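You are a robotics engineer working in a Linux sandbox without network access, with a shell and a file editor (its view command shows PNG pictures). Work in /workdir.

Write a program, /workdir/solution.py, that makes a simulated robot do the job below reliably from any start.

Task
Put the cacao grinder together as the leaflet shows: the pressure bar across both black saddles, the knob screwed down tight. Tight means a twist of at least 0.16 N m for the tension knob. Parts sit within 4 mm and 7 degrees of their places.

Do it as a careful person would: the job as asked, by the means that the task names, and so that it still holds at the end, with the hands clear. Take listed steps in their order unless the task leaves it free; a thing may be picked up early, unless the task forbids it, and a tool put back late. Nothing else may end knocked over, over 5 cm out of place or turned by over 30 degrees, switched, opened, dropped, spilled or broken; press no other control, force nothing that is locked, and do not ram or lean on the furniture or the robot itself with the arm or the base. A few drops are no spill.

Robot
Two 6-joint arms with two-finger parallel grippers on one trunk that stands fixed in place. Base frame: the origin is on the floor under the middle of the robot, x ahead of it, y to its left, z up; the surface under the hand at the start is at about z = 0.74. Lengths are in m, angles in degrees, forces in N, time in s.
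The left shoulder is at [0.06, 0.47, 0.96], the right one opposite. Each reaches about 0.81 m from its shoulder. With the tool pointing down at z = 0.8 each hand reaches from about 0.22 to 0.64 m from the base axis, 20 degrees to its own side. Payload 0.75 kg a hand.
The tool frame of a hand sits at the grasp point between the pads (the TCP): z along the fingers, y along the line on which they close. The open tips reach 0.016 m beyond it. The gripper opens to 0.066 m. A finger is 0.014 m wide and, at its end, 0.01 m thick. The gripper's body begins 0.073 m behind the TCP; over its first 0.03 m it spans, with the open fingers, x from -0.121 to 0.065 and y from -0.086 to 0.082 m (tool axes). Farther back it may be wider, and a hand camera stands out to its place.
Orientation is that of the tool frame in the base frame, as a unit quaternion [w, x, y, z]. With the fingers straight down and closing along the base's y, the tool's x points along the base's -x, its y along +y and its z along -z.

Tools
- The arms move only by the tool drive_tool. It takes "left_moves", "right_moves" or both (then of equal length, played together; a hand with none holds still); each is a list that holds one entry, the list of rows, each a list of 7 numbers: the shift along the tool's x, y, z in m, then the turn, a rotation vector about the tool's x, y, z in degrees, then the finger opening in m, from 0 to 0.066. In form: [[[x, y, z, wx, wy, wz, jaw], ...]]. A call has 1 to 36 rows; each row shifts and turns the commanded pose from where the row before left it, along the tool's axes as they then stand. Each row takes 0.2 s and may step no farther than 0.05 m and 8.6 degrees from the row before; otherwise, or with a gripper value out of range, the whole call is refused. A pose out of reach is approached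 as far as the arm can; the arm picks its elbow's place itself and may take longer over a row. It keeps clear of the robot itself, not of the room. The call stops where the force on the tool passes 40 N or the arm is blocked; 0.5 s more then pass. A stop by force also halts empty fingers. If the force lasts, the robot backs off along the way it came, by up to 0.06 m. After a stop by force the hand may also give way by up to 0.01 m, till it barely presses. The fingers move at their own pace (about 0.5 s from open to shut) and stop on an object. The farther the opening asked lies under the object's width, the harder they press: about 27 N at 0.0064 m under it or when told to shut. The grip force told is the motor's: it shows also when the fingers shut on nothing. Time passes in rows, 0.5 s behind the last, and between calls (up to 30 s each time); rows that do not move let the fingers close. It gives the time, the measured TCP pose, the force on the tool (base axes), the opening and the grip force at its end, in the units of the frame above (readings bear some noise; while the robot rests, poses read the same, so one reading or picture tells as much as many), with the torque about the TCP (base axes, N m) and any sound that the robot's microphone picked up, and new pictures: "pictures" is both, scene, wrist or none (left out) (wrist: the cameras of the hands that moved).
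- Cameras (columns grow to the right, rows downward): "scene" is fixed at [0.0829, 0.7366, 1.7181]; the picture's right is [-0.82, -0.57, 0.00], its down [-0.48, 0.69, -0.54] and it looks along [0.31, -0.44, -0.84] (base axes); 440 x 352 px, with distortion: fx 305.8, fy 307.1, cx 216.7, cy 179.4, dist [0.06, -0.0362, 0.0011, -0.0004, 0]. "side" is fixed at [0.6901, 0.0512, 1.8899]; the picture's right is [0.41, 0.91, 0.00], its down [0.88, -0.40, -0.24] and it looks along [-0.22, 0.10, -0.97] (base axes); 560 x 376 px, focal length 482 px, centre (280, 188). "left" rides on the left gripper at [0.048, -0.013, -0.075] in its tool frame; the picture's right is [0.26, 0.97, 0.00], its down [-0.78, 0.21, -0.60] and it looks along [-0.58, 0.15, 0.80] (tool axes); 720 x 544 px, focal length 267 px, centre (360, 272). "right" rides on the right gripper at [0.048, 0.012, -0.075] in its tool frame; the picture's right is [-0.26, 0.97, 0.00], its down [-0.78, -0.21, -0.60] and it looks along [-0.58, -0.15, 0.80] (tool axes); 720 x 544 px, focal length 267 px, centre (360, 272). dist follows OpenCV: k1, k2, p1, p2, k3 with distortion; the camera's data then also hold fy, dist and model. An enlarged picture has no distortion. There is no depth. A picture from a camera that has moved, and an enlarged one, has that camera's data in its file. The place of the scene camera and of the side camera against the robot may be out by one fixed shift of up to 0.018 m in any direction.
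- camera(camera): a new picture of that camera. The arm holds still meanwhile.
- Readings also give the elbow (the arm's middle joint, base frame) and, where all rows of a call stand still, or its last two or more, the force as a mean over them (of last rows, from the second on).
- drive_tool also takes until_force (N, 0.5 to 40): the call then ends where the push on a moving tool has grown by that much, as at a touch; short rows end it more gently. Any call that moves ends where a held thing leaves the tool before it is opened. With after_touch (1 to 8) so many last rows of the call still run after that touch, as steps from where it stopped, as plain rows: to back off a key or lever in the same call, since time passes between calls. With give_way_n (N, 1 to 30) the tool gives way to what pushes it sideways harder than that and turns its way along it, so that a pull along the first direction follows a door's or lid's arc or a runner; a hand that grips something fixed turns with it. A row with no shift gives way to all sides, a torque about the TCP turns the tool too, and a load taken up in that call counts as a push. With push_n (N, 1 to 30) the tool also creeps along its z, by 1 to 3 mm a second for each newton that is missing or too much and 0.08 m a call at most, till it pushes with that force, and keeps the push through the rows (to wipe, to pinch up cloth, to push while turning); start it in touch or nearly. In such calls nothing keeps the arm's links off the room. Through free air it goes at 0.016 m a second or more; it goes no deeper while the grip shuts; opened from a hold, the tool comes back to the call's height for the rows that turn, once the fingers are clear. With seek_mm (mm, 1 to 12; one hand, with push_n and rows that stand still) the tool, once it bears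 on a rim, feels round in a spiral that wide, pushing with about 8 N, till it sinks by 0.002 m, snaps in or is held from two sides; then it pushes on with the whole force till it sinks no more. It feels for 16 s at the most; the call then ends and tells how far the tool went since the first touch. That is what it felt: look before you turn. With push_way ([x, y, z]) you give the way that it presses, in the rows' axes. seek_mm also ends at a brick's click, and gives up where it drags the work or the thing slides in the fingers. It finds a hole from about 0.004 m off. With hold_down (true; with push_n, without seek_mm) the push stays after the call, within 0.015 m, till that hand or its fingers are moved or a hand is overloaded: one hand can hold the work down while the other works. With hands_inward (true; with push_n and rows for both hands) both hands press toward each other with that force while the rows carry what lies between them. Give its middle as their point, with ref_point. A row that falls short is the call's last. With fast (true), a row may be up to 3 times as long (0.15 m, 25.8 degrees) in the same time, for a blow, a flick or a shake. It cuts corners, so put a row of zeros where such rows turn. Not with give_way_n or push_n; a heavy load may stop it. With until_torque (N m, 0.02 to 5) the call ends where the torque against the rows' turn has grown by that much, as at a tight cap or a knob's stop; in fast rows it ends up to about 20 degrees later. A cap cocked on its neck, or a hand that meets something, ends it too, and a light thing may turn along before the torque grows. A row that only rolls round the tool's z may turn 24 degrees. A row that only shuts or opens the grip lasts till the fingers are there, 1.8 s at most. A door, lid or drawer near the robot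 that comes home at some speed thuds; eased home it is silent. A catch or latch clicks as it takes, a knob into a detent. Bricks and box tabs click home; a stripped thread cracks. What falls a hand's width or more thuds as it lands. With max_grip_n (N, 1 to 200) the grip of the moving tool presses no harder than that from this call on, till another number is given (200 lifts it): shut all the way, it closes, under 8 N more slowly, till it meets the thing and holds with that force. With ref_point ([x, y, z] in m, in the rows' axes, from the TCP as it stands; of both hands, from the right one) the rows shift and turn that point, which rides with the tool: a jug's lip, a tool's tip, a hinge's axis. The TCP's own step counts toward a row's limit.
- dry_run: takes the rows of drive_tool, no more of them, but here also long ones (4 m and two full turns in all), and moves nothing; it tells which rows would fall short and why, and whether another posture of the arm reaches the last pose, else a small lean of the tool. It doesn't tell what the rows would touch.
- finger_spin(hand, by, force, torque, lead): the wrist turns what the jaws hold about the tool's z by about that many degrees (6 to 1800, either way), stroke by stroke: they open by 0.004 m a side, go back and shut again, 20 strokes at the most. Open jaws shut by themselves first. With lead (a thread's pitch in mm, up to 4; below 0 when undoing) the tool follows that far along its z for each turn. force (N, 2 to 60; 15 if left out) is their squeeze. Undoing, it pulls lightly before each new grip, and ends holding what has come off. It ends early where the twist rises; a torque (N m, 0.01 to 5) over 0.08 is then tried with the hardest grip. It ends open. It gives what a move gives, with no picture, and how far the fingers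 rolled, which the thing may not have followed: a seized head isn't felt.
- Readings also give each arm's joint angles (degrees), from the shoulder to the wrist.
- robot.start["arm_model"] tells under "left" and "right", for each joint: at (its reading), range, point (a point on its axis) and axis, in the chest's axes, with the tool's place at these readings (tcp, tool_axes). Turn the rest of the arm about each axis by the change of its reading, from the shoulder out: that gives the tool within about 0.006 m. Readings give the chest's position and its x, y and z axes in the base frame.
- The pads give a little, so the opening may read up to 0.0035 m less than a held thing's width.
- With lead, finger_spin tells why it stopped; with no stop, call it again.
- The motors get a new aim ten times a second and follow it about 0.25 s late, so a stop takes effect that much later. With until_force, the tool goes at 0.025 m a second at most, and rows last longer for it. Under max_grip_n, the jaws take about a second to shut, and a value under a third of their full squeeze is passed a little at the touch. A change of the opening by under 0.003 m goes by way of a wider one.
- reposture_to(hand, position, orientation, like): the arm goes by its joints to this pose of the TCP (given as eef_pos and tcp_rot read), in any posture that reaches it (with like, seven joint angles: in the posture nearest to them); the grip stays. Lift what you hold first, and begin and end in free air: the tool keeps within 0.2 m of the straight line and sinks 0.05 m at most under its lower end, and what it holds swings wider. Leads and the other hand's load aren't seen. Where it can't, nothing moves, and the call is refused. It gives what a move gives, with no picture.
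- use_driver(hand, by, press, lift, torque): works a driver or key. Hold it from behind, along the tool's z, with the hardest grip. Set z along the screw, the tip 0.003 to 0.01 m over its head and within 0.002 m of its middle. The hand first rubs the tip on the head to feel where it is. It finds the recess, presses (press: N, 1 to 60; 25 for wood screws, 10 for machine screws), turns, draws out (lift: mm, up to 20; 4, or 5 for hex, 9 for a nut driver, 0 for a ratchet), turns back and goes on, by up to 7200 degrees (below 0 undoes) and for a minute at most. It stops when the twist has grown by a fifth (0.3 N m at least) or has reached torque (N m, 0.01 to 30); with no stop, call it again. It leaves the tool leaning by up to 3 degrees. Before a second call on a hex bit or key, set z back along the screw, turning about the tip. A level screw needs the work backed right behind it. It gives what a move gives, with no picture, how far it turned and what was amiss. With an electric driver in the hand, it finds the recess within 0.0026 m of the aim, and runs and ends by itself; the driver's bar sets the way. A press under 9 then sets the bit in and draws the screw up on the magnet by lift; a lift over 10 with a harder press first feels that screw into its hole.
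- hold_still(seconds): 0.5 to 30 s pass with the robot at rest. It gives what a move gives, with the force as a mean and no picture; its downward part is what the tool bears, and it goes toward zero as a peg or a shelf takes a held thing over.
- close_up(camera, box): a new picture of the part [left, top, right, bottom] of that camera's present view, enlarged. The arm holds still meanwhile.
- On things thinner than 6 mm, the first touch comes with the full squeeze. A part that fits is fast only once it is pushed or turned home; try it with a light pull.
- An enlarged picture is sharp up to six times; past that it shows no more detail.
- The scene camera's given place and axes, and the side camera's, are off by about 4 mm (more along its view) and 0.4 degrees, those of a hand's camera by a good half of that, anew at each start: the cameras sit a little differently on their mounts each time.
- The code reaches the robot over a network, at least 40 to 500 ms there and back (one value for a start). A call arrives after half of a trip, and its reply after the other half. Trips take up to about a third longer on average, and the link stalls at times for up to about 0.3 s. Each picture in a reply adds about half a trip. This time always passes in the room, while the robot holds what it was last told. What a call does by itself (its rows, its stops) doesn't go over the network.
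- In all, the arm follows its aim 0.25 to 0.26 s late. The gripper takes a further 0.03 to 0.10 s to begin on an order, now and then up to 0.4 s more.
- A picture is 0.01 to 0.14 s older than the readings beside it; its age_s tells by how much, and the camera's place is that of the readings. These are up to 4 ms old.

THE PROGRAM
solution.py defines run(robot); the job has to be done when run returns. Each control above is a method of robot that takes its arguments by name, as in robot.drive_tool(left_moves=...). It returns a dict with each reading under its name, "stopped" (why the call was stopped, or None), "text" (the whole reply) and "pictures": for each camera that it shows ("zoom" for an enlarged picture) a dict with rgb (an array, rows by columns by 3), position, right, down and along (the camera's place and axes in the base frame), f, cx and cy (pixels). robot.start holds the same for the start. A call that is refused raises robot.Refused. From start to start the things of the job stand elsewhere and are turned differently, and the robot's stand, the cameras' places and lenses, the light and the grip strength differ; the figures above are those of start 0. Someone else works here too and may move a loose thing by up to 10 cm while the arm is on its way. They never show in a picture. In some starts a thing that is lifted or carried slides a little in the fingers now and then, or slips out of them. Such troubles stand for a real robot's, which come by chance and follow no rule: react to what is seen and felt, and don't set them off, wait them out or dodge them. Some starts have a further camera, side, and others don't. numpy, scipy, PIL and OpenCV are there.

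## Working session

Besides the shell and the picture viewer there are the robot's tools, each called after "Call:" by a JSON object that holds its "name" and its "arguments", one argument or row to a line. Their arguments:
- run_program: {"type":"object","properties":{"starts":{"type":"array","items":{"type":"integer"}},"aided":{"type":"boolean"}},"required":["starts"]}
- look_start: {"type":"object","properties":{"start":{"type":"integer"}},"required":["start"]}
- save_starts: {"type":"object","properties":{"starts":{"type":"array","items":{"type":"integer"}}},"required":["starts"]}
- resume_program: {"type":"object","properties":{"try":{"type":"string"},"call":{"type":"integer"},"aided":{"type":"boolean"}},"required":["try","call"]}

Start 0 reads:
t: 0.0
left_eef_pos: [0.2819, 0.2153, 1.146]
left_tcp_rot: [-0.003, 0.0, 1.0, 0.003]
left_wrist_force: [-0.6, -0.5, -0.8]
left_torque: [-0.08, 0.01, 0.01]
left_gripper_width: 0.0657
left_gripper_force: 0.1
left_joint angles: [48.9, -1.5, 0.0, 75.2, 0.0, 106.8, 48.9]
left_elbow: [0.0923, 0.4288, 1.2605]
right_eef_pos: [0.3484, -0.0622, 1.0337]
right_tcp_rot: [-0.004, 0.0, 1.0, -0.006]
right_wrist_force: [-0.2, -0.7, 0.7]
right_torque: [0.05, 0.01, -0.01]
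right_gripper_width: 0.0659
right_gripper_force: 0.0
right_joint angles: [54.7, 31.1, 0.0, 49.7, 0.0, 99.9, 54.6]
right_elbow: [0.1762, -0.3007, 1.1876]
chest position: [0.0002, -0.0001, 0.9602]
chest axes: [[1.0, 0.0, 0.0], [0.0, 1.0, 0.0], [0.0, 0.0, 1.0]]
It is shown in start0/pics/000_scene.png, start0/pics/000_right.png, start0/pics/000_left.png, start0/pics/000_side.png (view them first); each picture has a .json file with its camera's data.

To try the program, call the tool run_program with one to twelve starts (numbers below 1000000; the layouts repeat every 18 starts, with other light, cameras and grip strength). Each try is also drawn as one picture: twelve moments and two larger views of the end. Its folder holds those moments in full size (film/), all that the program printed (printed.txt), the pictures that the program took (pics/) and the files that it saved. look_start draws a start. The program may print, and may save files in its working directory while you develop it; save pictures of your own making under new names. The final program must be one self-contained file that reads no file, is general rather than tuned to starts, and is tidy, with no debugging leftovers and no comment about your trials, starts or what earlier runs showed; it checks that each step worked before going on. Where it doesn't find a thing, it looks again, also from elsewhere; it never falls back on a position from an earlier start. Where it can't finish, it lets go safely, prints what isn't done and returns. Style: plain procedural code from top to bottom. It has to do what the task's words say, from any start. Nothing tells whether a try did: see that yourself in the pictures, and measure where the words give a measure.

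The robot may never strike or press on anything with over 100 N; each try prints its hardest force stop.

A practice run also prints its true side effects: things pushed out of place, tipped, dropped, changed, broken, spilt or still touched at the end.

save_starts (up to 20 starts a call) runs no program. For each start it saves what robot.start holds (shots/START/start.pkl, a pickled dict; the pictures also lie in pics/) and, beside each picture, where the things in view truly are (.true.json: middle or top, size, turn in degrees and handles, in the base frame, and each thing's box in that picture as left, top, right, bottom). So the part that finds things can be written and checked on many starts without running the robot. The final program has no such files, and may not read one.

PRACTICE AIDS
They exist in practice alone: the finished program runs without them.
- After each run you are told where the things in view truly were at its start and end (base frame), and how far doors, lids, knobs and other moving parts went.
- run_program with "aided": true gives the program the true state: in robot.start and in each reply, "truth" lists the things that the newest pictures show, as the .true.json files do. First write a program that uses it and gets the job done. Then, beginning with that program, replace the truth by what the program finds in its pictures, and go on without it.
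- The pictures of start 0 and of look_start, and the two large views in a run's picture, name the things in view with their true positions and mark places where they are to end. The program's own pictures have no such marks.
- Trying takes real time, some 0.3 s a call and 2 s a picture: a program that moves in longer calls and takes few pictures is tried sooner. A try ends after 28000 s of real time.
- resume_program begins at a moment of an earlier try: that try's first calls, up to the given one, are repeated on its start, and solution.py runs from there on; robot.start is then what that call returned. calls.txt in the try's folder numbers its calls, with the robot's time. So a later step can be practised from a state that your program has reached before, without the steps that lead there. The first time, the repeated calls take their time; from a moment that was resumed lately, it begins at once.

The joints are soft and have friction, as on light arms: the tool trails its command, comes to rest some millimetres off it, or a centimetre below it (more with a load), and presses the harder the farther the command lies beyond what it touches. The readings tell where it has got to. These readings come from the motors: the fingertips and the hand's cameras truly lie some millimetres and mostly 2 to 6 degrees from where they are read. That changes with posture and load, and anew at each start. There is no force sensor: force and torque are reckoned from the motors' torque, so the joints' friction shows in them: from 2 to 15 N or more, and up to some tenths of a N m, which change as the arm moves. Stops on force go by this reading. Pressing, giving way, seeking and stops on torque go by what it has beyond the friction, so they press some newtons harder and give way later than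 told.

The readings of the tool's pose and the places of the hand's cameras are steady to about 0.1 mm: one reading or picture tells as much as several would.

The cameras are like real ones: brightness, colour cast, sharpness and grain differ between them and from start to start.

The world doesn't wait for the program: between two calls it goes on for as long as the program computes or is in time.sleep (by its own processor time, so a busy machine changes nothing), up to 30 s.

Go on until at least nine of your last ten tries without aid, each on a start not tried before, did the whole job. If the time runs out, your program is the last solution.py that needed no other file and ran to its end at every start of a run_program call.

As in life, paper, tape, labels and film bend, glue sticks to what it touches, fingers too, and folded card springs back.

```bash
cd /workdir; ls -laR . | head -60; for f in start0/pics/*.json; do echo $f; cat $f; echo; done
```

```text
.:
total 16
drwxr-xr-x  4 agent agent 4096 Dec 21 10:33 .
drwxr-xr-x 22 root  root  4096 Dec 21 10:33 ..
drwxr-xr-x  2 agent agent 4096 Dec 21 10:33 pics
drwxr-xr-x  3 agent agent 4096 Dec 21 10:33 start0

./pics:
total 8
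drwxr-xr-x 2 agent agent 4096 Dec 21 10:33 .
drwxr-xr-x 4 agent agent 4096 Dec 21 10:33 ..

./start0:
total 12
drwxr-xr-x 3 agent agent 4096 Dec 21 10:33 .
drwxr-xr-x 4 agent agent 4096 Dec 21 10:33 ..
drwxr-xr-x 2 agent agent 4096 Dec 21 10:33 pics

./start0/pics:
total 1508
drwxr-xr-x 2 agent agent   4096 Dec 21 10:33 .
drwxr-xr-x 3 agent agent   4096 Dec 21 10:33 ..
-rw-r--r-- 1 agent agent    196 Jan  1  1970 000_left.json
-rw-r--r-- 1 agent agent 519899 Jan  1  1970 000_left.png
-rw-r--r-- 1 agent agent    200 Jan  1  1970 000_right.json
-rw-r--r-- 1 agent agent 446139 Jan  1  1970 000_right.png
-rw-r--r-- 1 agent agent    272 Jan  1  1970 000_scene.json
-rw-r--r-- 1 agent agent 241622 Jan  1  1970 000_scene.png
-rw-r--r-- 1 agent agent    193 Jan  1  1970 000_side.json
-rw-r--r-- 1 agent agent 309068 Jan  1  1970 000_side.png
start0/pics/000_left.json
{"position": [0.2342, 0.203, 1.2208], "right": [-0.257, 0.9664, 0.0085], "down": [0.7781, 0.2017, 0.5949], "along": [0.5732, 0.1596, -0.8038], "f": 266.9, "cx": 360.0, "cy": 272.0, "age_s": 0.036}
start0/pics/000_right.json
{"position": [0.3014, -0.0484, 1.1085], "right": [0.2541, 0.9671, -0.0125], "down": [0.7807, -0.1974, 0.593], "along": [0.5709, -0.1604, -0.8052], "f": 266.9, "cx": 360.0, "cy": 272.0, "age_s": 0.015}
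start0/pics/000_scene.json
{"position": [0.0829, 0.7366, 1.7181], "right": [-0.8197, -0.5728, 0.0], "down": [-0.4836, 0.692, -0.536], "along": [0.307, -0.4393, -0.8442], "f": 305.8, "cx": 216.7, "cy": 179.4, "fy": 307.1, "dist": [0.06, -0.0362, 0.0011, -0.0004, 0], "model": "radial", "age_s": 0.05}
start0/pics/000_side.json
{"position": [0.6901, 0.0512, 1.8899], "right": [0.4092, 0.9125, 0.0], "down": [0.8848, -0.3968, -0.2444], "along": [-0.223, 0.1, -0.9697], "f": 481.8, "cx": 280.0, "cy": 188.0, "age_s": 0.091}
```

View /workdir/start0/pics/000_scene.png

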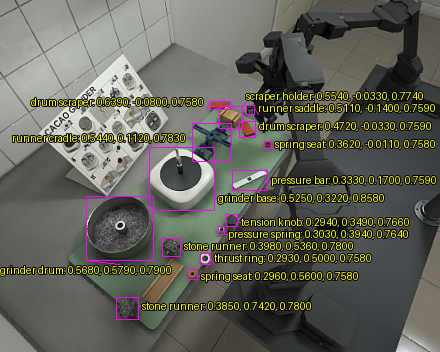

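View /workdir/start0/pics/000_right.png

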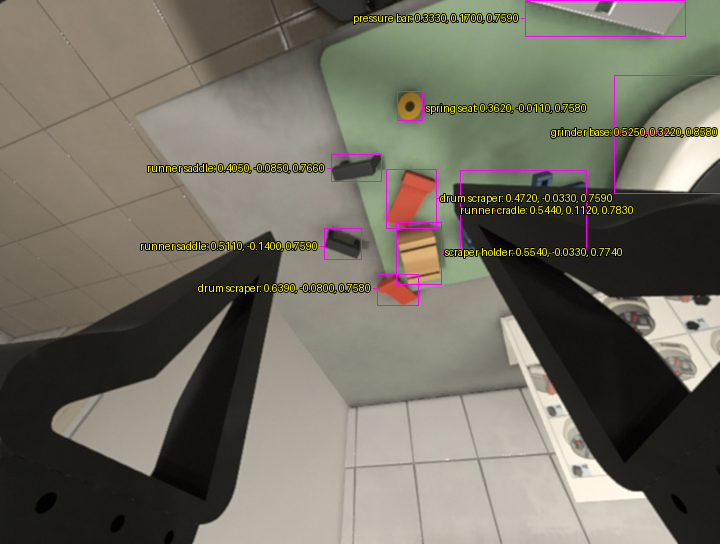

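View /workdir/start0/pics/000_left.png

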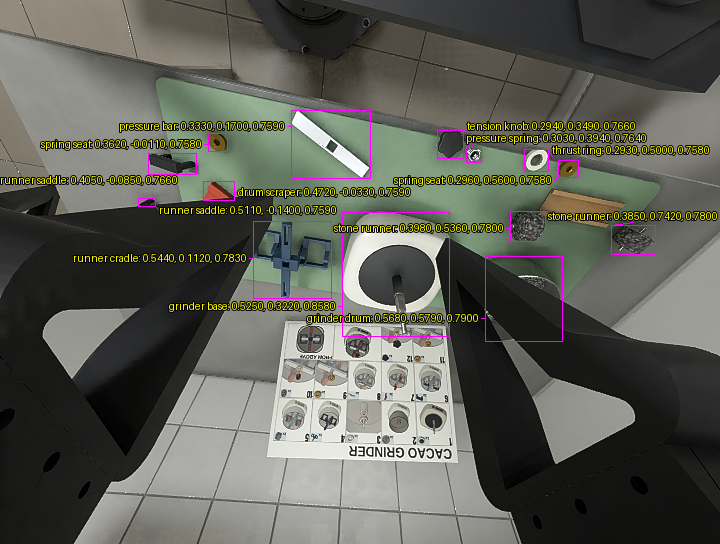

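View /workdir/start0/pics/000_side.png

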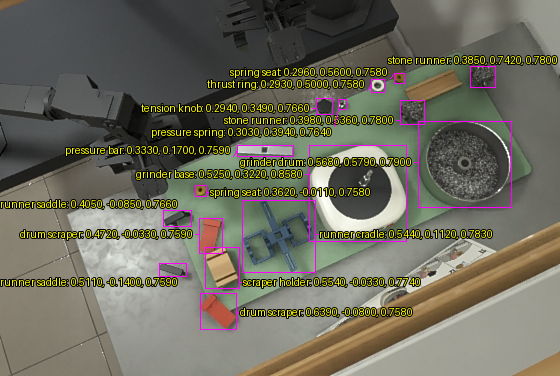

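Call:
{"name": "save_starts", "arguments": {
  "starts": [0,1,2,3,4,5,6,7,8,9,10,11,12,13,14,15,16,17]
}}

```text
shots/0: start.pkl, pics/000_scene.true.json, pics/000_right.true.json, pics/000_left.true.json, pics/000_side.true.json
shots/1: start.pkl, pics/000_scene.true.json, pics/000_right.true.json, pics/000_left.true.json, pics/000_side.true.json
shots/2: start.pkl, pics/000_scene.true.json, pics/000_right.true.json, pics/000_left.true.json, pics/000_side.true.json
shots/3: start.pkl, pics/000_scene.true.json, pics/000_right.true.json, pics/000_left.true.json, pics/000_side.true.json
shots/4: start.pkl, pics/000_scene.true.json, pics/000_right.true.json, pics/000_left.true.json, pics/000_side.true.json
shots/5: start.pkl, pics/000_scene.true.json, pics/000_right.true.json, pics/000_left.true.json, pics/000_side.true.json
shots/6: start.pkl, pics/000_scene.true.json, pics/000_right.true.json, pics/000_left.true.json, pics/000_side.true.json
shots/7: start.pkl, pics/000_scene.true.json, pics/000_right.true.json, pics/000_left.true.json, pics/000_side.true.json
shots/8: start.pkl, pics/000_scene.true.json, pics/000_right.true.json, pics/000_left.true.json, pics/000_side.true.json
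shots/9: start.pkl, pics/000_scene.true.json, pics/000_right.true.json, pics/000_left.true.json, pics/000_side.true.json
shots/10: start.pkl, pics/000_scene.true.json, pics/000_right.true.json, pics/000_left.true.json, pics/000_side.true.json
shots/11: start.pkl, pics/000_scene.true.json, pics/000_right.true.json, pics/000_left.true.json, pics/000_side.true.json
shots/12: start.pkl, pics/000_scene.true.json, pics/000_right.true.json, pics/000_left.true.json, pics/000_side.true.json
shots/13: start.pkl, pics/000_scene.true.json, pics/000_right.true.json, pics/000_left.true.json, pics/000_side.true.json
shots/14: start.pkl, pics/000_scene.true.json, pics/000_right.true.json, pics/000_left.true.json, pics/000_side.true.json
shots/15: start.pkl, pics/000_scene.true.json, pics/000_right.true.json, pics/000_left.true.json, pics/000_side.true.json
shots/16: start.pkl, pics/000_scene.true.json, pics/000_right.true.json, pics/000_left.true.json, pics/000_side.true.json
shots/17: start.pkl, pics/000_scene.true.json, pics/000_right.true.json, pics/000_left.true.json, pics/000_side.true.json
```

```bash
cd /workdir; nproc; free -g; python3 -V; python3 -c "import cv2, numpy, scipy, PIL; print(cv2.__version__, numpy.__version__, scipy.__version__, PIL.__version__)"; pip list 2>/dev/null; which gcc g++ cc
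```

```text
2
               total        used        free      shared  buff/cache   available
Mem:               3           0           3           0           0           3
Swap:              0           0           0
Python 3.13.15
4.12.0 2.3.5 1.16.1 12.3.0which: no gcc in (/usr/local/sbin:/usr/local/bin:/usr/sbin:/usr/bin:/sbin:/bin)
which: no g++ in (/usr/local/sbin:/usr/local/bin:/usr/sbin:/usr/bin:/sbin:/bin)
which: no cc in (/usr/local/sbin:/usr/local/bin:/usr/sbin:/usr/bin:/sbin:/bin)
```

```bash
cd /workdir; ls shots/0/pics; cat shots/0/pics/000_side.true.json; python3 -c "
import pickle
d=pickle.load(open('shots/0/start.pkl','rb'))
for k,v in d.items():
    if k=='pictures':
        for c,p in v.items(): print(c,{a:(b if a!='rgb' else b.shape) for a,b in p.items()})
    else: print(k,repr(v))
"
```

```text
000_left.json
000_left.png
000_left.true.json
000_right.json
000_right.png
000_right.true.json
000_scene.json
000_scene.png
000_scene.true.json
000_side.json
000_side.png
000_side.true.json
{"time_s": 0.0, "things": [{"name": "grinder base", "centre": [0.525, 0.322, 0.858], "size": [0.2, 0.201, 0.208], "yaw": 86.0, "tilt": 0, "foot_top_z": [0.754, 0.962], "box": [309, 145, 406, 241]}, {"name": "grinder drum", "centre": [0.568, 0.579, 0.79], "size": [0.19, 0.19, 0.072], "yaw": -157.0, "tilt": 0, "foot_top_z": [0.754, 0.826], "box": [418, 121, 511, 207]}, {"name": "thrust ring", "centre": [0.293, 0.5, 0.758], "size": [0.032, 0.032, 0.008], "yaw": -142.0, "tilt": 0, "foot_top_z": [0.754, 0.762], "box": [371, 79, 384, 92]}, {"name": "runner cradle", "centre": [0.544, 0.112, 0.783], "size": [0.155, 0.172, 0.059], "yaw": -90.0, "tilt": 0, "foot_top_z": [0.754, 0.813], "box": [242, 200, 315, 272]}, {"name": "stone runner", "centre": [0.398, 0.536, 0.78], "size":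 [0.053, 0.052, 0.052], "yaw": 98.0, "tilt": 0, "foot_top_z": [0.754, 0.806], "box": [400, 100, 424, 124]}, {"name": "runner saddle", "centre": [0.405, -0.085, 0.766], "size": [0.053, 0.016, 0.038], "yaw": 89.0, "tilt": 18, "foot_top_z": [0.74, 0.793], "box": [163, 210, 191, 226]}, {"name": "drum scraper", "centre": [0.639, -0.08, 0.758], "size": [0.042, 0.014, 0.078], "yaw": -67.0, "tilt": 81, "foot_top_z": [0.743, 0.772], "box": [200, 293, 236, 329]}, {"name": "spring seat", "centre": [0.296, 0.56, 0.758], "size": [0.026, 0.026, 0.008], "yaw": 144.0, "tilt": 0, "foot_top_z": [0.754, 0.762], "box": [394, 73, 404, 83]}, {"name": "stone runner", "centre": [0.385, 0.742, 0.78], "size": [0.053, 0.052, 0.052], "yaw": -11.0, "tilt": 0, "foot_top_z": [0.754, 0.806], "box": [470, 66, 495, 87]}, {"name": "runner saddle", "centre": [0.511, -0.14, 0.759], "size": [0.053, 0.016, 0.038], "yaw": 49.0, "tilt": 0, "foot_top_z": [0.74, 0.778], "box": [159, 263, 186, 276]}, {"name": "drum scraper", "centre": [0.472, -0.033, 0.759], "size": [0.042, 0.014, 0.078], "yaw": -125.0, "tilt": 85, "foot_top_z": [0.749, 0.769], "box": [199, 218, 222, 253]}, {"name": "spring seat", "centre": [0.362, -0.011, 0.758], "size": [0.026, 0.026, 0.008], "yaw": 106.0, "tilt": 0, "foot_top_z": [0.754, 0.762], "box": [195, 185, 206, 196]}, {"name": "pressure bar", "centre": [0.333, 0.17, 0.759], "size": [0.136, 0.022, 0.01], "yaw": -117.0, "tilt": 0, "foot_top_z": [0.754, 0.764], "box": [237, 145, 293, 156]}, {"name": "pressure spring", "centre": [0.303, 0.394, 0.764], "size": [0.019, 0.018, 0.02], "yaw": -92.0, "tilt": 0, "foot_top_z": [0.754, 0.774], "box": [338, 99, 346, 109]}, {"name": "tension knob", "centre": [0.294, 0.349, 0.766], "size": [0.038, 0.036, 0.025], "yaw": -111.0, "tilt": 0, "foot_top_z": [0.754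, 0.779], "box": [316, 98, 332, 114]}, {"name": "scraper holder", "centre": [0.554, -0.033, 0.774], "size": [0.05, 0.077, 0.04], "yaw": -90.0, "tilt": 0, "foot_top_z": [0.754, 0.794], "box": [205, 247, 239, 288]}]}stopped None
text 't: 0.0\nleft_eef_pos: [0.2819, 0.2153, 1.146]\nleft_tcp_rot: [-0.003, 0.0, 1.0, 0.003]\nleft_wrist_force: [-0.6, -0.5, -0.8]\nleft_torque: [-0.08, 0.01, 0.01]\nleft_gripper_width: 0.0657\nleft_gripper_force: 0.1\nleft_joint angles: [48.9, -1.5, 0.0, 75.2, 0.0, 106.8, 48.9]\nleft_elbow: [0.0923, 0.4288, 1.2605]\nright_eef_pos: [0.3484, -0.0622, 1.0337]\nright_tcp_rot: [-0.004, 0.0, 1.0, -0.006]\nright_wrist_force: [-0.2, -0.7, 0.7]\nright_torque: [0.05, 0.01, -0.01]\nright_gripper_width: 0.0659\nright_gripper_force: 0.0\nright_joint angles: [54.7, 31.1, 0.0, 49.7, 0.0, 99.9, 54.6]\nright_elbow: [0.1762, -0.3007, 1.1876]\nchest position: [0.0002, -0.0001, 0.9602]\nchest axes: [[1.0, 0.0, 0.0], [0.0, 1.0, 0.0], [0.0, 0.0, 1.0]]'
t 0.0
left_eef_pos [0.2819, 0.2153, 1.146]
left_tcp_rot [-0.003, 0.0, 1.0, 0.003]
left_wrist_force [-0.6, -0.5, -0.8]
left_torque [-0.08, 0.01, 0.01]
left_gripper_width 0.0657
left_gripper_force 0.1
left_joint angles [48.9, -1.5, 0.0, 75.2, 0.0, 106.8, 48.9]
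left_elbow [0.0923, 0.4288, 1.2605]
right_eef_pos [0.3484, -0.0622, 1.0337]
right_tcp_rot [-0.004, 0.0, 1.0, -0.006]
right_wrist_force [-0.2, -0.7, 0.7]
right_torque [0.05, 0.01, -0.01]
right_gripper_width 0.0659
right_gripper_force 0.0
right_joint angles [54.7, 31.1, 0.0, 49.7, 0.0, 99.9, 54.6]
right_elbow [0.1762, -0.3007, 1.1876]
chest position [0.0002, -0.0001, 0.9602]
chest axes [[1.0, 0.0, 0.0], [0.0, 1.0, 0.0], [0.0, 0.0, 1.0]]
scene {'position': array([0.0829, 0.7366, 1.7181]), 'right': array([-0.8197, -0.5728,  0.    ]), 'down': array([-0.4836,  0.692 , -0.536 ]), 'along': array([ 0.307 , -0.4393, -0.8442]), 'f': 305.8, 'cx': 216.7, 'cy': 179.4, 'fy': 307.1, 'dist': array([ 0.06  , -0.0362,  0.0011, -0.0004,  0.    ]), 'model': 'radial', 'age_s': 0.05, 'rgb': (352, 440, 3)}
right {'position': array([ 0.3014, -0.0484,  1.1085]), 'right': array([ 0.2541,  0.9671, -0.0125]), 'down': array([ 0.7807, -0.1974,  0.593 ]), 'along': array([ 0.5709, -0.1604, -0.8052]), 'f': 266.9, 'cx': 360.0, 'cy': 272.0, 'age_s': 0.015, 'rgb': (544, 720, 3)}
left {'position': array([0.2342, 0.203 , 1.2208]), 'right': array([-0.257 ,  0.9664,  0.0085]), 'down': array([0.7781, 0.2017, 0.5949]), 'along': array([ 0.5732,  0.1596, -0.8038]), 'f': 266.9, 'cx': 360.0, 'cy': 272.0, 'age_s': 0.036, 'rgb': (544, 720, 3)}
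side {'position': array([0.6901, 0.0512, 1.8899]), 'right': array([0.4092, 0.9125, 0.    ]), 'down': array([ 0.8848, -0.3968, -0.2444]), 'along': array([-0.223 ,  0.1   , -0.9697]), 'f': 481.8, 'cx': 280.0, 'cy': 188.0, 'age_s': 0.091, 'rgb': (376, 560, 3)}
arm_model {'left': {'at': [48.93, -1.51, 0.0, 75.23, -0.01, 106.8, 48.87], 'range': [[-175.0, 175.0], [-104.0, 70.0], [0.0, 0.0], [2.0, 178.0], [-175.0, 175.0], [-105.0, 126.0], [-175.0, 175.0]], 'point': [[0.06, 0.47, -0.048], [0.06, 0.47, 0.0], [0.06, 0.47, 0.0], [0.0939, 0.4311, 0.3015], [0.22, 0.2864, 0.3575], [0.2831, 0.214, 0.3856], [0.2825, 0.2147, 0.2808]], 'axis': [[0.0, 0.0, -1.0], [0.7539, 0.657, 0.0], [0.0, 0.0, 0.0], [0.7539, 0.657, 0.0], [-0.6306, 0.7237, -0.2803], [0.7539, 0.657, 0.0002], [0.0058, -0.007, 1.0]], 'slides': [False, False, False, False, False, False, False], 'tcp': [0.282, 0.2154, 0.1858], 'tool_axes': [[-1.0, 0.0001, 0.005], [0.0002, 1.0, 0.007], [-0.005, 0.007, -1.0]]}, 'right': {'at': [54.72, 31.15, 0.0, 49.74, 0.03, 99.95, 54.64], 'range': [[-175.0, 175.0], [-104.0, 70.0], [0.0, 0.0], [2.0, 178.0], [-175.0, 175.0], [-105.0, 126.0], [-175.0, 175.0]], 'point': [[0.06, -0.47, -0.0481], [0.06, -0.47, 0.0], [0.06, -0.47, 0.0], [0.1791, -0.3017, 0.2259], [0.2931, -0.1405, 0.2576], [0.3502, -0.0599, 0.2734], [0.3492, -0.0611, 0.1687]], 'axis': [[0.0, 0.0, 1.0], [-0.8163, 0.5776, 0.0], [0.0, 0.0, 0.0], [-0.8163, 0.5776, 0.0], [0.5703, 0.806, 0.1583], [-0.8164, 0.5775, 0.0005], [-0.0089, -0.0117, -0.9999]], 'slides': [False, False, False, False, False, False, False], 'tcp': [0.3485, -0.0622, 0.0737], 'tool_axes': [[-1.0, -0.0006, 0.0081], [-0.0007, 0.9999, -0.0117], [-0.0081, -0.0117, -0.9999]]}}
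```

```bash
cd /workdir; cat > ov.py <<'E'
import pickle,json,cv2,numpy as np,glob
ims=[]
for s in range(18):
    d=pickle.load(open(f'shots/{s}/start.pkl','rb'))
    ims.append(d['pictures']['side']['rgb'] if 'side' in d['pictures'] else np.zeros((376,560,3),np.uint8))
    print(s,list(d['pictures']),d['left_eef_pos'],d['right_eef_pos'],d['pictures']['scene']['position'],d['pictures']['left']['f'],d['pictures']['left']['rgb'].shape, d['chest position'])
for k in range(2):
    g=np.vstack([np.hstack(ims[k*9+r*3:k*9+r*3+3]) for r in range(3)])
    cv2.imwrite(f'pics/side{k}.png',g[...,::-1])
E
python3 ov.py
```

```text
0 ['scene', 'right', 'left', 'side'] [0.2819, 0.2153, 1.146] [0.3484, -0.0622, 1.0337] [0.0829 0.7366 1.7181] 266.9 (544, 720, 3) [0.0002, -0.0001, 0.9602]
1 ['scene', 'right', 'left', 'side'] [0.3259, 0.1385, 1.0341] [0.3193, -0.1537, 1.0683] [ 0.2267 -0.6512  1.4205] 266.9 (544, 720, 3) [-0.0001, -0.0001, 0.96]
2 ['scene', 'right', 'left', 'side'] [0.278, 0.0837, 1.0755] [0.3293, -0.1297, 1.0339] [0.118  0.6418 1.7356] 266.9 (544, 720, 3) [0.0001, -0.0, 0.9602]
3 ['scene', 'right', 'left', 'side'] [0.3358, 0.1122, 1.0335] [0.3363, -0.1097, 1.0337] [0.1386 0.6367 1.671 ] 266.9 (544, 720, 3) [0.0, 0.0001, 0.96]
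4 ['scene', 'right', 'left', 'side'] [0.2611, 0.1257, 1.0862] [0.3386, -0.1033, 1.0337] [0.0735 0.6851 1.6776] 266.9 (544, 720, 3) [-0.0001, -0.0, 0.9599]
5 ['scene', 'right', 'left', 'side'] [0.3372, 0.1088, 1.0335] [0.3158, -0.1609, 1.0345] [ 0.6085 -0.4617  1.7166] 266.9 (544, 720, 3) [0.0001, 0.0, 0.96]
6 ['scene', 'right', 'left', 'side'] [0.3853, 0.2199, 1.034] [0.2773, -0.0852, 1.0691] [ 0.5063 -0.3776  1.6951] 266.9 (544, 720, 3) [-0.0001, 0.0001, 0.9599]
7 ['scene', 'right', 'left', 'side'] [0.2939, 0.1985, 1.142] [0.3436, -0.0839, 1.0339] [ 0.0876 -0.2537  1.7109] 266.9 (544, 720, 3) [-0.0, -0.0, 0.96]
8 ['scene', 'right', 'left', 'side'] [0.3098, 0.2815, 1.1613] [0.3527, -0.0346, 1.0317] [-0.0545 -0.2169  1.5736] 266.9 (544, 720, 3) [0.0, 0.0, 0.96]
9 ['scene', 'right', 'left', 'side'] [0.3326, 0.1216, 1.034] [0.3658, -0.2023, 1.0346] [-0.1001 -0.3285  1.5949] 266.9 (544, 720, 3) [-0.0, 0.0, 0.9601]
10 ['scene', 'right', 'left', 'side'] [0.3748, 0.6531, 1.0599] [0.2915, -0.2012, 1.1231] [-0.0594  0.5863  1.6876] 266.9 (544, 720, 3) [0.0001, 0.0, 0.96]
11 ['scene', 'right', 'left', 'side'] [0.282, 0.0691, 1.0689] [0.3135, -0.1649, 1.0803] [ 0.5179 -0.6069  1.5978] 266.9 (544, 720, 3) [-0.0, 0.0002, 0.96]
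12 ['scene', 'right', 'left', 'side'] [0.2809, 0.2162, 1.1516] [0.2881, -0.0374, 1.0641] [0.1011 0.8117 1.7289] 266.9 (544, 720, 3) [0.0001, 0.0, 0.96]
13 ['scene', 'right', 'left', 'side'] [0.3647, 0.2054, 1.0338] [0.3271, -0.1354, 1.0337] [-0.0461 -0.2262  1.6263] 266.9 (544, 720, 3) [0.0001, 0.0001, 0.9602]
14 ['scene', 'right', 'left', 'side'] [0.3704, 0.1951, 1.0337] [0.3225, -0.1446, 1.0657] [0.3566 0.763  1.6862] 266.9 (544, 720, 3) [-0.0, 0.0, 0.96]
15 ['scene', 'right', 'left', 'side'] [0.3326, 0.1214, 1.0336] [0.325, -0.1404, 1.0344] [-0.0266 -0.5376  1.8728] 266.9 (544, 720, 3) [-0.0001, -0.0, 0.9599]
16 ['scene', 'right', 'left', 'side'] [0.2656, 0.1162, 1.0878] [0.2806, -0.0742, 1.0816] [0.1918 0.7847 1.7422] 266.9 (544, 720, 3) [-0.0002, 0.0001, 0.9599]
17 ['scene', 'right', 'left', 'side'] [0.276, 0.0908, 1.0909] [0.3627, -0.2085, 1.0347] [ 0.0505 -0.3846  1.5527] 266.9 (544, 720, 3) [-0.0001, 0.0001, 0.9601]
```

View /workdir/pics/side0.png

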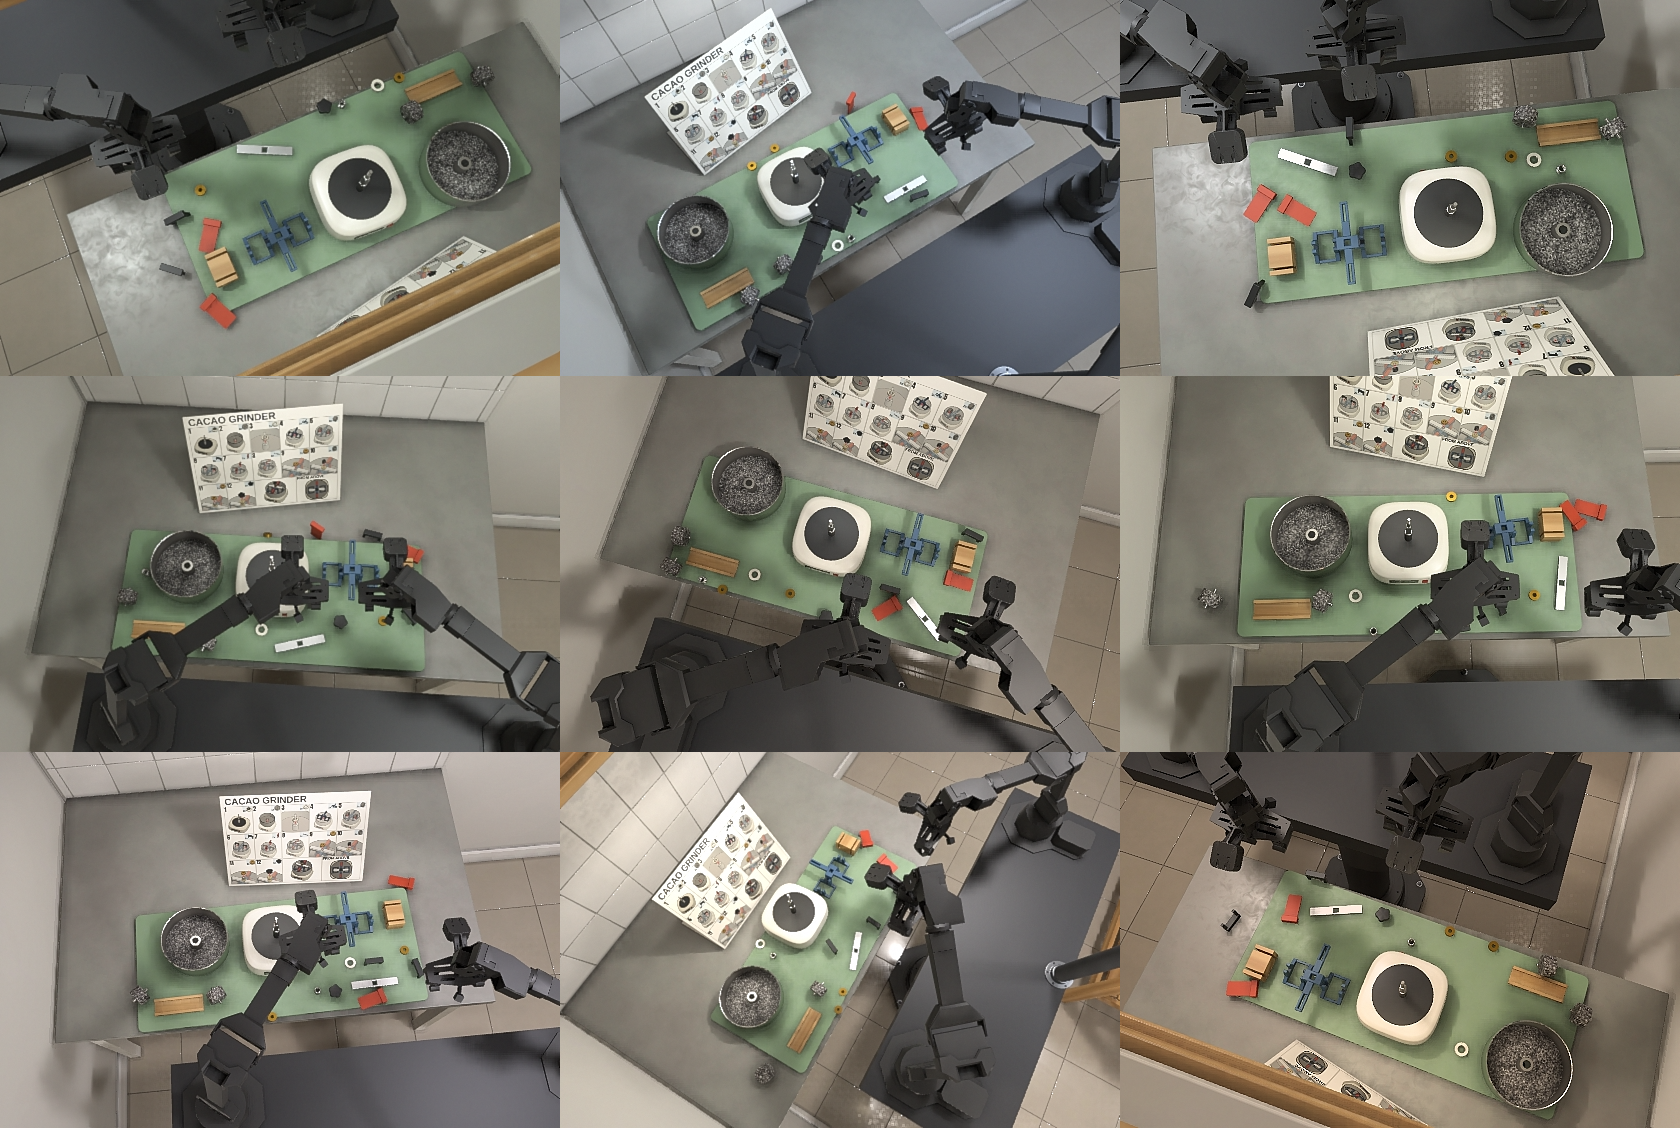

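View /workdir/pics/side1.png

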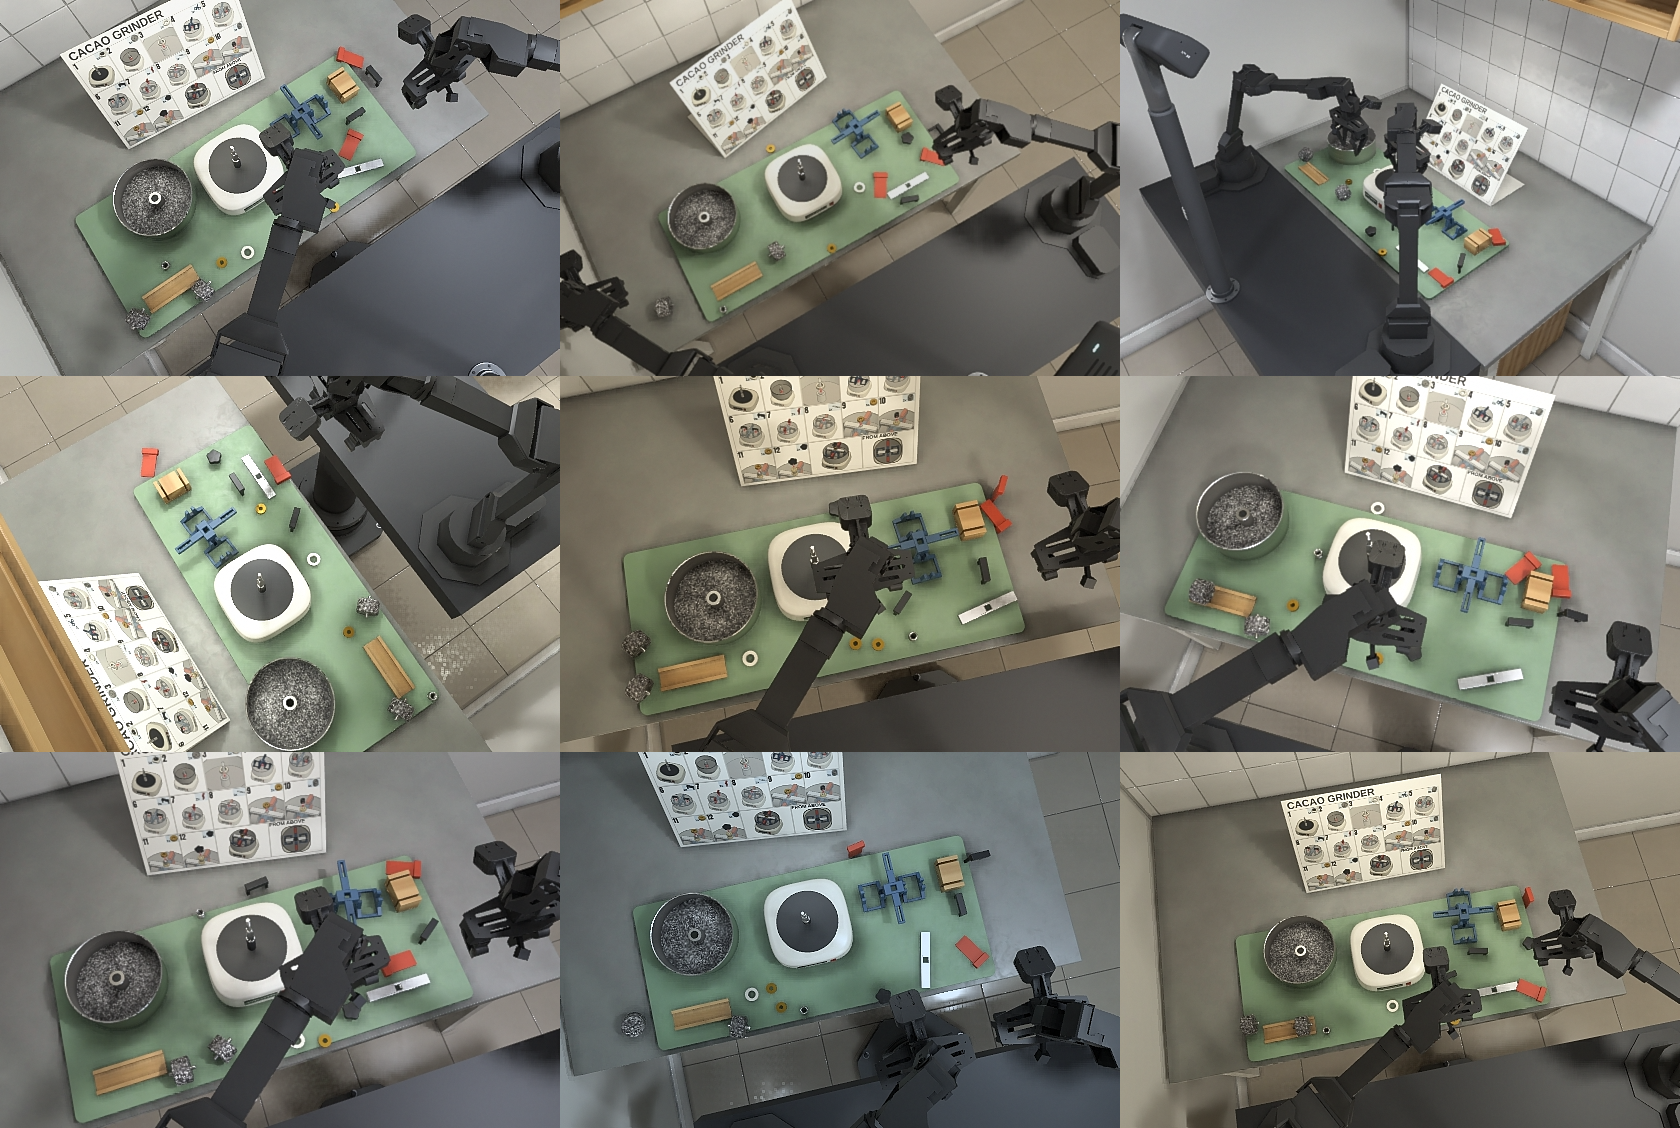

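```bash
cd /workdir; cat > tr.py <<'E'
import json,glob,collections
def truth(s):
    T={}
    for f in glob.glob(f'shots/{s}/pics/*.true.json'):
        for t in json.load(open(f))['things']:
            T[(t['name'],tuple(t['centre']))]=t
    return sorted(T.values(),key=lambda t:t['name'])
if __name__=='__main__':
    by=collections.defaultdict(list)
    for s in range(18):
        for t in truth(s): by[t['name']].append((s,t))
    for n,l in by.items():
        print(n,set(tuple(t['size']) for s,t in l), set(k for s,t in l for k in t))
        print('  '+'; '.join(f"{s}:{t['centre'][0]*1000:.0f},{t['centre'][1]*1000:.0f},{t['centre'][2]*1000:.0f} y{t['yaw']:.0f} t{t['tilt']}" for s,t in l))
E
python3 tr.py
cat > solution.py <<'E'
import numpy as np, cv2
def run(robot):
    W,H=720,544
    r=robot.close_up(camera='left',box=[265,315,465,465])
    print(r['text'])
    for i,b in enumerate([[270,390,370,465],[360,390,460,465],[270,320,370,395],[360,320,460,395]]):
        r=robot.close_up(camera='left',box=b)
    p=r['pictures']['zoom']
    print({a:(b if a!='rgb' else b.shape) for a,b in p.items()})
E
```

```text
drum scraper {(0.042, 0.014, 0.078)} {'size', 'box', 'name', 'tilt', 'centre', 'foot_top_z', 'yaw'}
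  0:639,-80,758 y-67 t81; 0:472,-33,759 y-125 t85; 1:526,-268,754 y76 t90; 1:668,-107,779 y-58 t0; 2:440,-189,759 y-129 t85; 2:466,-107,759 y-36 t85; 3:579,-222,759 y-27 t85; 3:617,44,779 y57 t0; 4:364,36,759 y46 t85; 4:491,-135,759 y179 t85; 5:588,-213,758 y-53 t97; 5:608,-264,745 y160 t85; 6:680,-115,750 y-23 t85; 6:315,35,759 y14 t85; 7:576,-177,757 y-140 t81; 7:453,-120,759 y77 t85; 8:384,-28,759 y102 t85; 8:620,-62,759 y-163 t85; 9:418,-103,759 y30 t85; 9:624,-256,754 y134 t73; 10:396,-277,759 y134 t85; 10:400,-89,759 y58 t85; 11:591,-284,759 y-31 t85; 11:333,-295,759 y-1 t85; 12:300,47,759 y176 t85; 12:566,-163,745 y-37 t85; 13:519,-162,757 y-64 t94; 13:569,-177,779 y150 t0; 14:647,-146,759 y-81 t85; 14:653,-59,759 y53 t85; 15:617,-179,759 y-25 t85; 15:410,-80,759 y-177 t85; 16:413,-111,759 y-59 t85; 16:714,110,779 y101 t0; 17:594,-263,779 y-177 t0; 17:336,-208,764 y-34 t94
grinder base {(0.2, 0.201, 0.208)} {'size', 'box', 'name', 'tilt', 'centre', 'foot_top_z', 'yaw'}
  0:525,322,858 y86 t0; 1:517,167,858 y-91 t0; 2:515,215,858 y-90 t0; 3:462,160,858 y-90 t0; 4:510,234,858 y-90 t0; 5:512,210,858 y-90 t0; 6:511,293,858 y-89 t0; 7:634,232,858 y3 t0; 8:515,321,858 y-92 t0; 9:519,179,858 y-90 t0; 10:512,110,858 y-90 t0; 11:469,88,858 y-90 t0; 12:511,306,858 y-91 t0; 13:467,265,858 y-90 t0; 14:561,264,858 y-91 t0; 15:512,210,858 y-90 t0; 16:562,260,858 y-90 t0; 17:511,160,858 y-90 t0
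grinder drum {(0.19, 0.19, 0.072)} {'size', 'box', 'name', 'tilt', 'centre', 'foot_top_z', 'yaw'}
  0:568,579,790 y-157 t0; 1:541,470,790 y-67 t0; 2:577,451,790 y99 t0; 3:483,395,790 y-90 t0; 4:588,492,790 y82 t0; 5:533,445,790 y-90 t0; 6:527,528,790 y-89 t0; 7:603,540,790 y-116 t0; 8:570,638,790 y-96 t0; 9:570,393,790 y91 t0; 10:557,406,790 y-139 t0; 11:513,416,790 y-104 t0; 12:598,547,790 y2 t0; 13:451,489,790 y175 t0; 14:602,580,790 y101 t0; 15:541,488,790 y115 t0; 16:594,527,790 y-10 t0; 17:557,395,790 y-162 t0
pressure bar {(0.136, 0.022, 0.01)} {'size', 'box', 'name', 'tilt', 'centre', 'foot_top_z', 'yaw'}
  0:333,170,759 y-117 t0; 1:356,-100,759 y-91 t0; 2:360,-74,759 y-115 t0; 3:296,76,759 y105 t0; 4:366,-71,759 y-127 t0; 5:411,-167,759 y171 t0; 6:362,20,759 y-89 t0; 7:393,232,759 y-70 t0; 8:352,82,759 y112 t0; 9:353,-80,759 y-108 t0; 10:358,-160,759 y-90 t0; 11:316,-183,759 y-90 t0; 12:351,39,759 y-91 t0; 13:316,-84,759 y-78 t0; 14:394,-37,759 y-66 t0; 15:358,-60,759 y-90 t0; 16:417,3,759 y167 t0; 17:357,-110,759 y-90 t0
pressure spring {(0.019, 0.018, 0.02)} {'size', 'box', 'name', 'tilt', 'centre', 'foot_top_z', 'yaw'}
  0:303,394,764 y-92 t0; 1:311,112,764 y12 t0; 2:442,482,764 y35 t0; 3:469,516,764 y144 t0; 4:301,542,764 y137 t0; 5:299,297,764 y-17 t0; 6:353,189,764 y125 t0; 7:629,389,764 y18 t0; 8:372,296,764 y-19 t0; 9:421,461,764 y-123 t0; 10:305,476,764 y115 t0; 11:603,143,764 y-118 t0; 12:322,715,764 y88 t0; 13:288,91,764 y125 t0; 14:567,396,764 y-69 t0; 15:646,292,764 y73 t0; 16:364,316,764 y-171 t0; 17:334,361,764 y-127 t0
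runner cradle {(0.155, 0.172, 0.059)} {'size', 'box', 'name', 'tilt', 'centre', 'foot_top_z', 'yaw'}
  0:544,112,783 y-90 t0; 1:547,-49,783 y-91 t0; 2:551,0,783 y-90 t0; 3:498,-55,783 y-90 t0; 4:546,19,783 y-90 t0; 5:540,-24,783 y96 t0; 6:550,79,783 y-89 t0; 7:607,33,783 y-89 t0; 8:543,105,783 y-92 t0; 9:554,-36,783 y-90 t0; 10:583,-109,783 y5 t0; 11:506,-127,783 y-90 t0; 12:543,107,783 y94 t0; 13:479,33,783 y-177 t0; 14:594,48,783 y-91 t0; 15:570,-19,783 y-101 t0; 16:598,45,783 y-90 t0; 17:581,-69,783 y-5 t0
runner saddle {(0.053, 0.016, 0.038)} {'size', 'box', 'name', 'tilt', 'centre', 'foot_top_z', 'yaw'}
  0:405,-85,766 y89 t18; 0:511,-140,759 y49 t0; 1:418,-21,773 y-91 t0; 1:314,-117,773 y79 t0; 2:301,27,766 y177 t18; 2:632,-209,766 y146 t18; 3:385,-216,773 y39 t0; 3:622,-118,759 y78 t0; 4:416,43,773 y-90 t0; 4:621,-138,773 y79 t0; 5:299,94,773 y99 t0; 5:357,-5,773 y-160 t0; 6:390,-106,773 y12 t0; 6:422,16,773 y-89 t0; 7:470,264,773 y-25 t0; 7:387,119,773 y-7 t0; 8:286,2,773 y96 t0; 8:467,-168,759 y167 t180; 9:543,-273,759 y-178 t0; 9:472,-156,773 y-90 t0; 10:314,-135,773 y-109 t0; 10:460,-337,748 y1 t90; 11:411,-304,773 y-146 t0; 11:374,-51,773 y-22 t0; 12:344,192,773 y40 t0; 12:411,33,773 y-91 t0; 13:361,99,773 y-46 t0; 13:395,-93,773 y-6 t0; 14:522,-72,773 y99 t0; 14:569,-181,766 y94 t18; 15:675,154,759 y96 t0; 15:452,-164,773 y127 t0; 16:528,-107,773 y1 t0; 16:634,-178,766 y-85 t18; 17:414,12,773 y101 t0; 17:468,-88,773 y-101 t0
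scraper holder {(0.05, 0.077, 0.04)} {'size', 'name', 'tilt', 'centre', 'foot_top_z', 'yaw'}
  0:554,-33,774 y-90 t0; 2:561,-145,774 y-90 t0; 4:556,-126,774 y-90 t0; 7:619,-112,774 y-89 t0; 8:549,-40,774 y-92 t0; 12:549,-55,774 y-91 t0; 17:557,-199,774 y-90 t0
spring seat {(0.026, 0.026, 0.008)} {'size', 'box', 'name', 'tilt', 'centre', 'foot_top_z', 'yaw'}
  0:296,560,758 y144 t0; 0:362,-11,758 y106 t0; 1:652,246,758 y-120 t0; 1:674,159,744 y-176 t0; 2:399,378,758 y81 t0; 2:384,245,758 y42 t0; 3:610,184,752 y122 t50; 3:372,-148,758 y-39 t0; 4:291,483,758 y113 t0; 4:331,301,758 y-114 t0; 5:643,95,758 y-159 t0; 5:382,-98,758 y-37 t0; 6:292,326,758 y85 t0; 6:454,-84,758 y-84 t0; 7:362,377,758 y50 t0; 7:346,434,758 y127 t0; 8:309,379,758 y39 t0; 8:311,496,758 y58 t0; 9:350,343,758 y78 t0; 9:307,31,758 y141 t0; 10:675,140,744 y-19 t0; 10:306,132,758 y146 t0; 11:386,259,758 y-150 t0; 11:263,-104,758 y-135 t0; 12:393,492,758 y139 t0; 12:395,116,758 y1 t0; 13:288,167,758 y176 t0; 13:299,215,758 y-159 t0; 14:438,413,758 y95 t0; 14:374,202,758 y-122 t0; 15:300,123,758 y-79 t0; 15:380,160,758 y40 t0; 16:382,369,758 y-145 t0; 16:432,383,758 y-167 t0; 17:297,15,758 y-180 t0; 17:370,60,758 y-111 t0
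stone runner {(0.053, 0.052, 0.052)} {'size', 'box', 'name', 'tilt', 'centre', 'foot_top_z', 'yaw'}
  0:398,536,780 y98 t0; 0:385,742,780 y-11 t0; 1:341,309,780 y10 t4; 1:313,427,780 y34 t8; 2:367,607,780 y-154 t0; 2:318,418,780 y-22 t0; 3:392,552,780 y-6 t8; 3:281,324,780 y160 t13; 4:313,630,780 y-13 t0; 4:399,632,780 y-84 t0; 5:386,696,766 y-28 t112; 5:373,419,780 y-115 t8; 6:385,696,780 y129 t8; 6:364,479,780 y27 t8; 7:447,717,765 y-97 t105; 7:435,411,780 y82 t0; 8:323,633,780 y-76 t2; 8:415,737,780 y-97 t8; 9:348,577,780 y-62 t4; 9:317,414,780 y106 t4; 10:373,273,780 y-85 t0; 10:393,614,766 y73 t172; 11:341,483,780 y24 t22; 11:320,197,780 y74 t4; 12:324,471,780 y-136 t0; 12:401,696,780 y-154 t0; 13:301,671,780 y49 t3; 13:393,667,780 y39 t8; 14:412,606,784 y-91 t2; 14:371,465,780 y-163 t0; 15:343,323,780 y125 t0; 15:326,408,780 y89 t0; 16:420,723,765 y-156 t73; 16:360,474,780 y72 t0; 17:386,561,780 y-87 t0; 17:356,420,784 y-90 t2
tension knob {(0.038, 0.036, 0.025)} {'size', 'box', 'name', 'tilt', 'centre', 'foot_top_z', 'yaw'}
  0:294,349,766 y-111 t0; 1:312,225,766 y48 t0; 2:395,33,766 y-110 t0; 3:359,-30,766 y63 t0; 4:298,188,766 y-77 t0; 5:388,55,766 y-59 t0; 6:345,139,766 y152 t0; 7:368,-37,766 y128 t0; 8:327,203,766 y-126 t0; 9:430,-11,766 y-165 t0; 10:485,-236,766 y-94 t0; 11:284,-14,766 y13 t0; 12:419,-67,766 y-27 t0; 13:604,192,766 y-9 t0; 14:405,131,766 y-91 t0; 15:339,53,766 y-78 t0; 16:354,123,766 y169 t0; 17:465,-238,766 y-118 t0
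thrust ring {(0.032, 0.032, 0.008)} {'size', 'box', 'name', 'tilt', 'centre', 'foot_top_z', 'yaw'}
  0:293,500,758 y-142 t0; 1:314,154,758 y177 t0; 2:413,427,758 y177 t0; 3:327,181,758 y104 t0; 4:354,410,758 y140 t0; 5:387,341,758 y174 t0; 6:429,82,758 y-163 t0; 7:692,375,758 y-135 t0; 8:583,493,758 y163 t0; 9:334,276,758 y126 t0; 10:425,-31,758 y1 t0; 11:505,240,758 y92 t0; 12:360,300,758 y151 t0; 13:315,441,758 y176 t0; 14:721,300,744 y124 t0; 15:318,177,758 y160 t0; 16:428,432,758 y1 t0; 17:366,174,758 y-54 t0
green cutting board {(0.84, 0.36, 0.014)} {'size', 'box', 'name', 'tilt', 'centre', 'foot_top_z', 'yaw'}
  1:477,168,747 y-91 t0; 3:423,160,747 y-90 t0; 5:473,210,747 y-90 t0; 6:471,292,747 y-89 t0; 9:479,179,747 y-90 t0; 11:429,88,747 y-90 t0; 13:427,265,747 y-90 t0; 14:522,264,747 y-91 t0; 15:473,210,747 y-90 t0
runner rest {(0.14, 0.048, 0.009)} {'size', 'box', 'name', 'tilt', 'centre', 'foot_top_z', 'yaw'}
  10:358,410,759 y-90 t0
```

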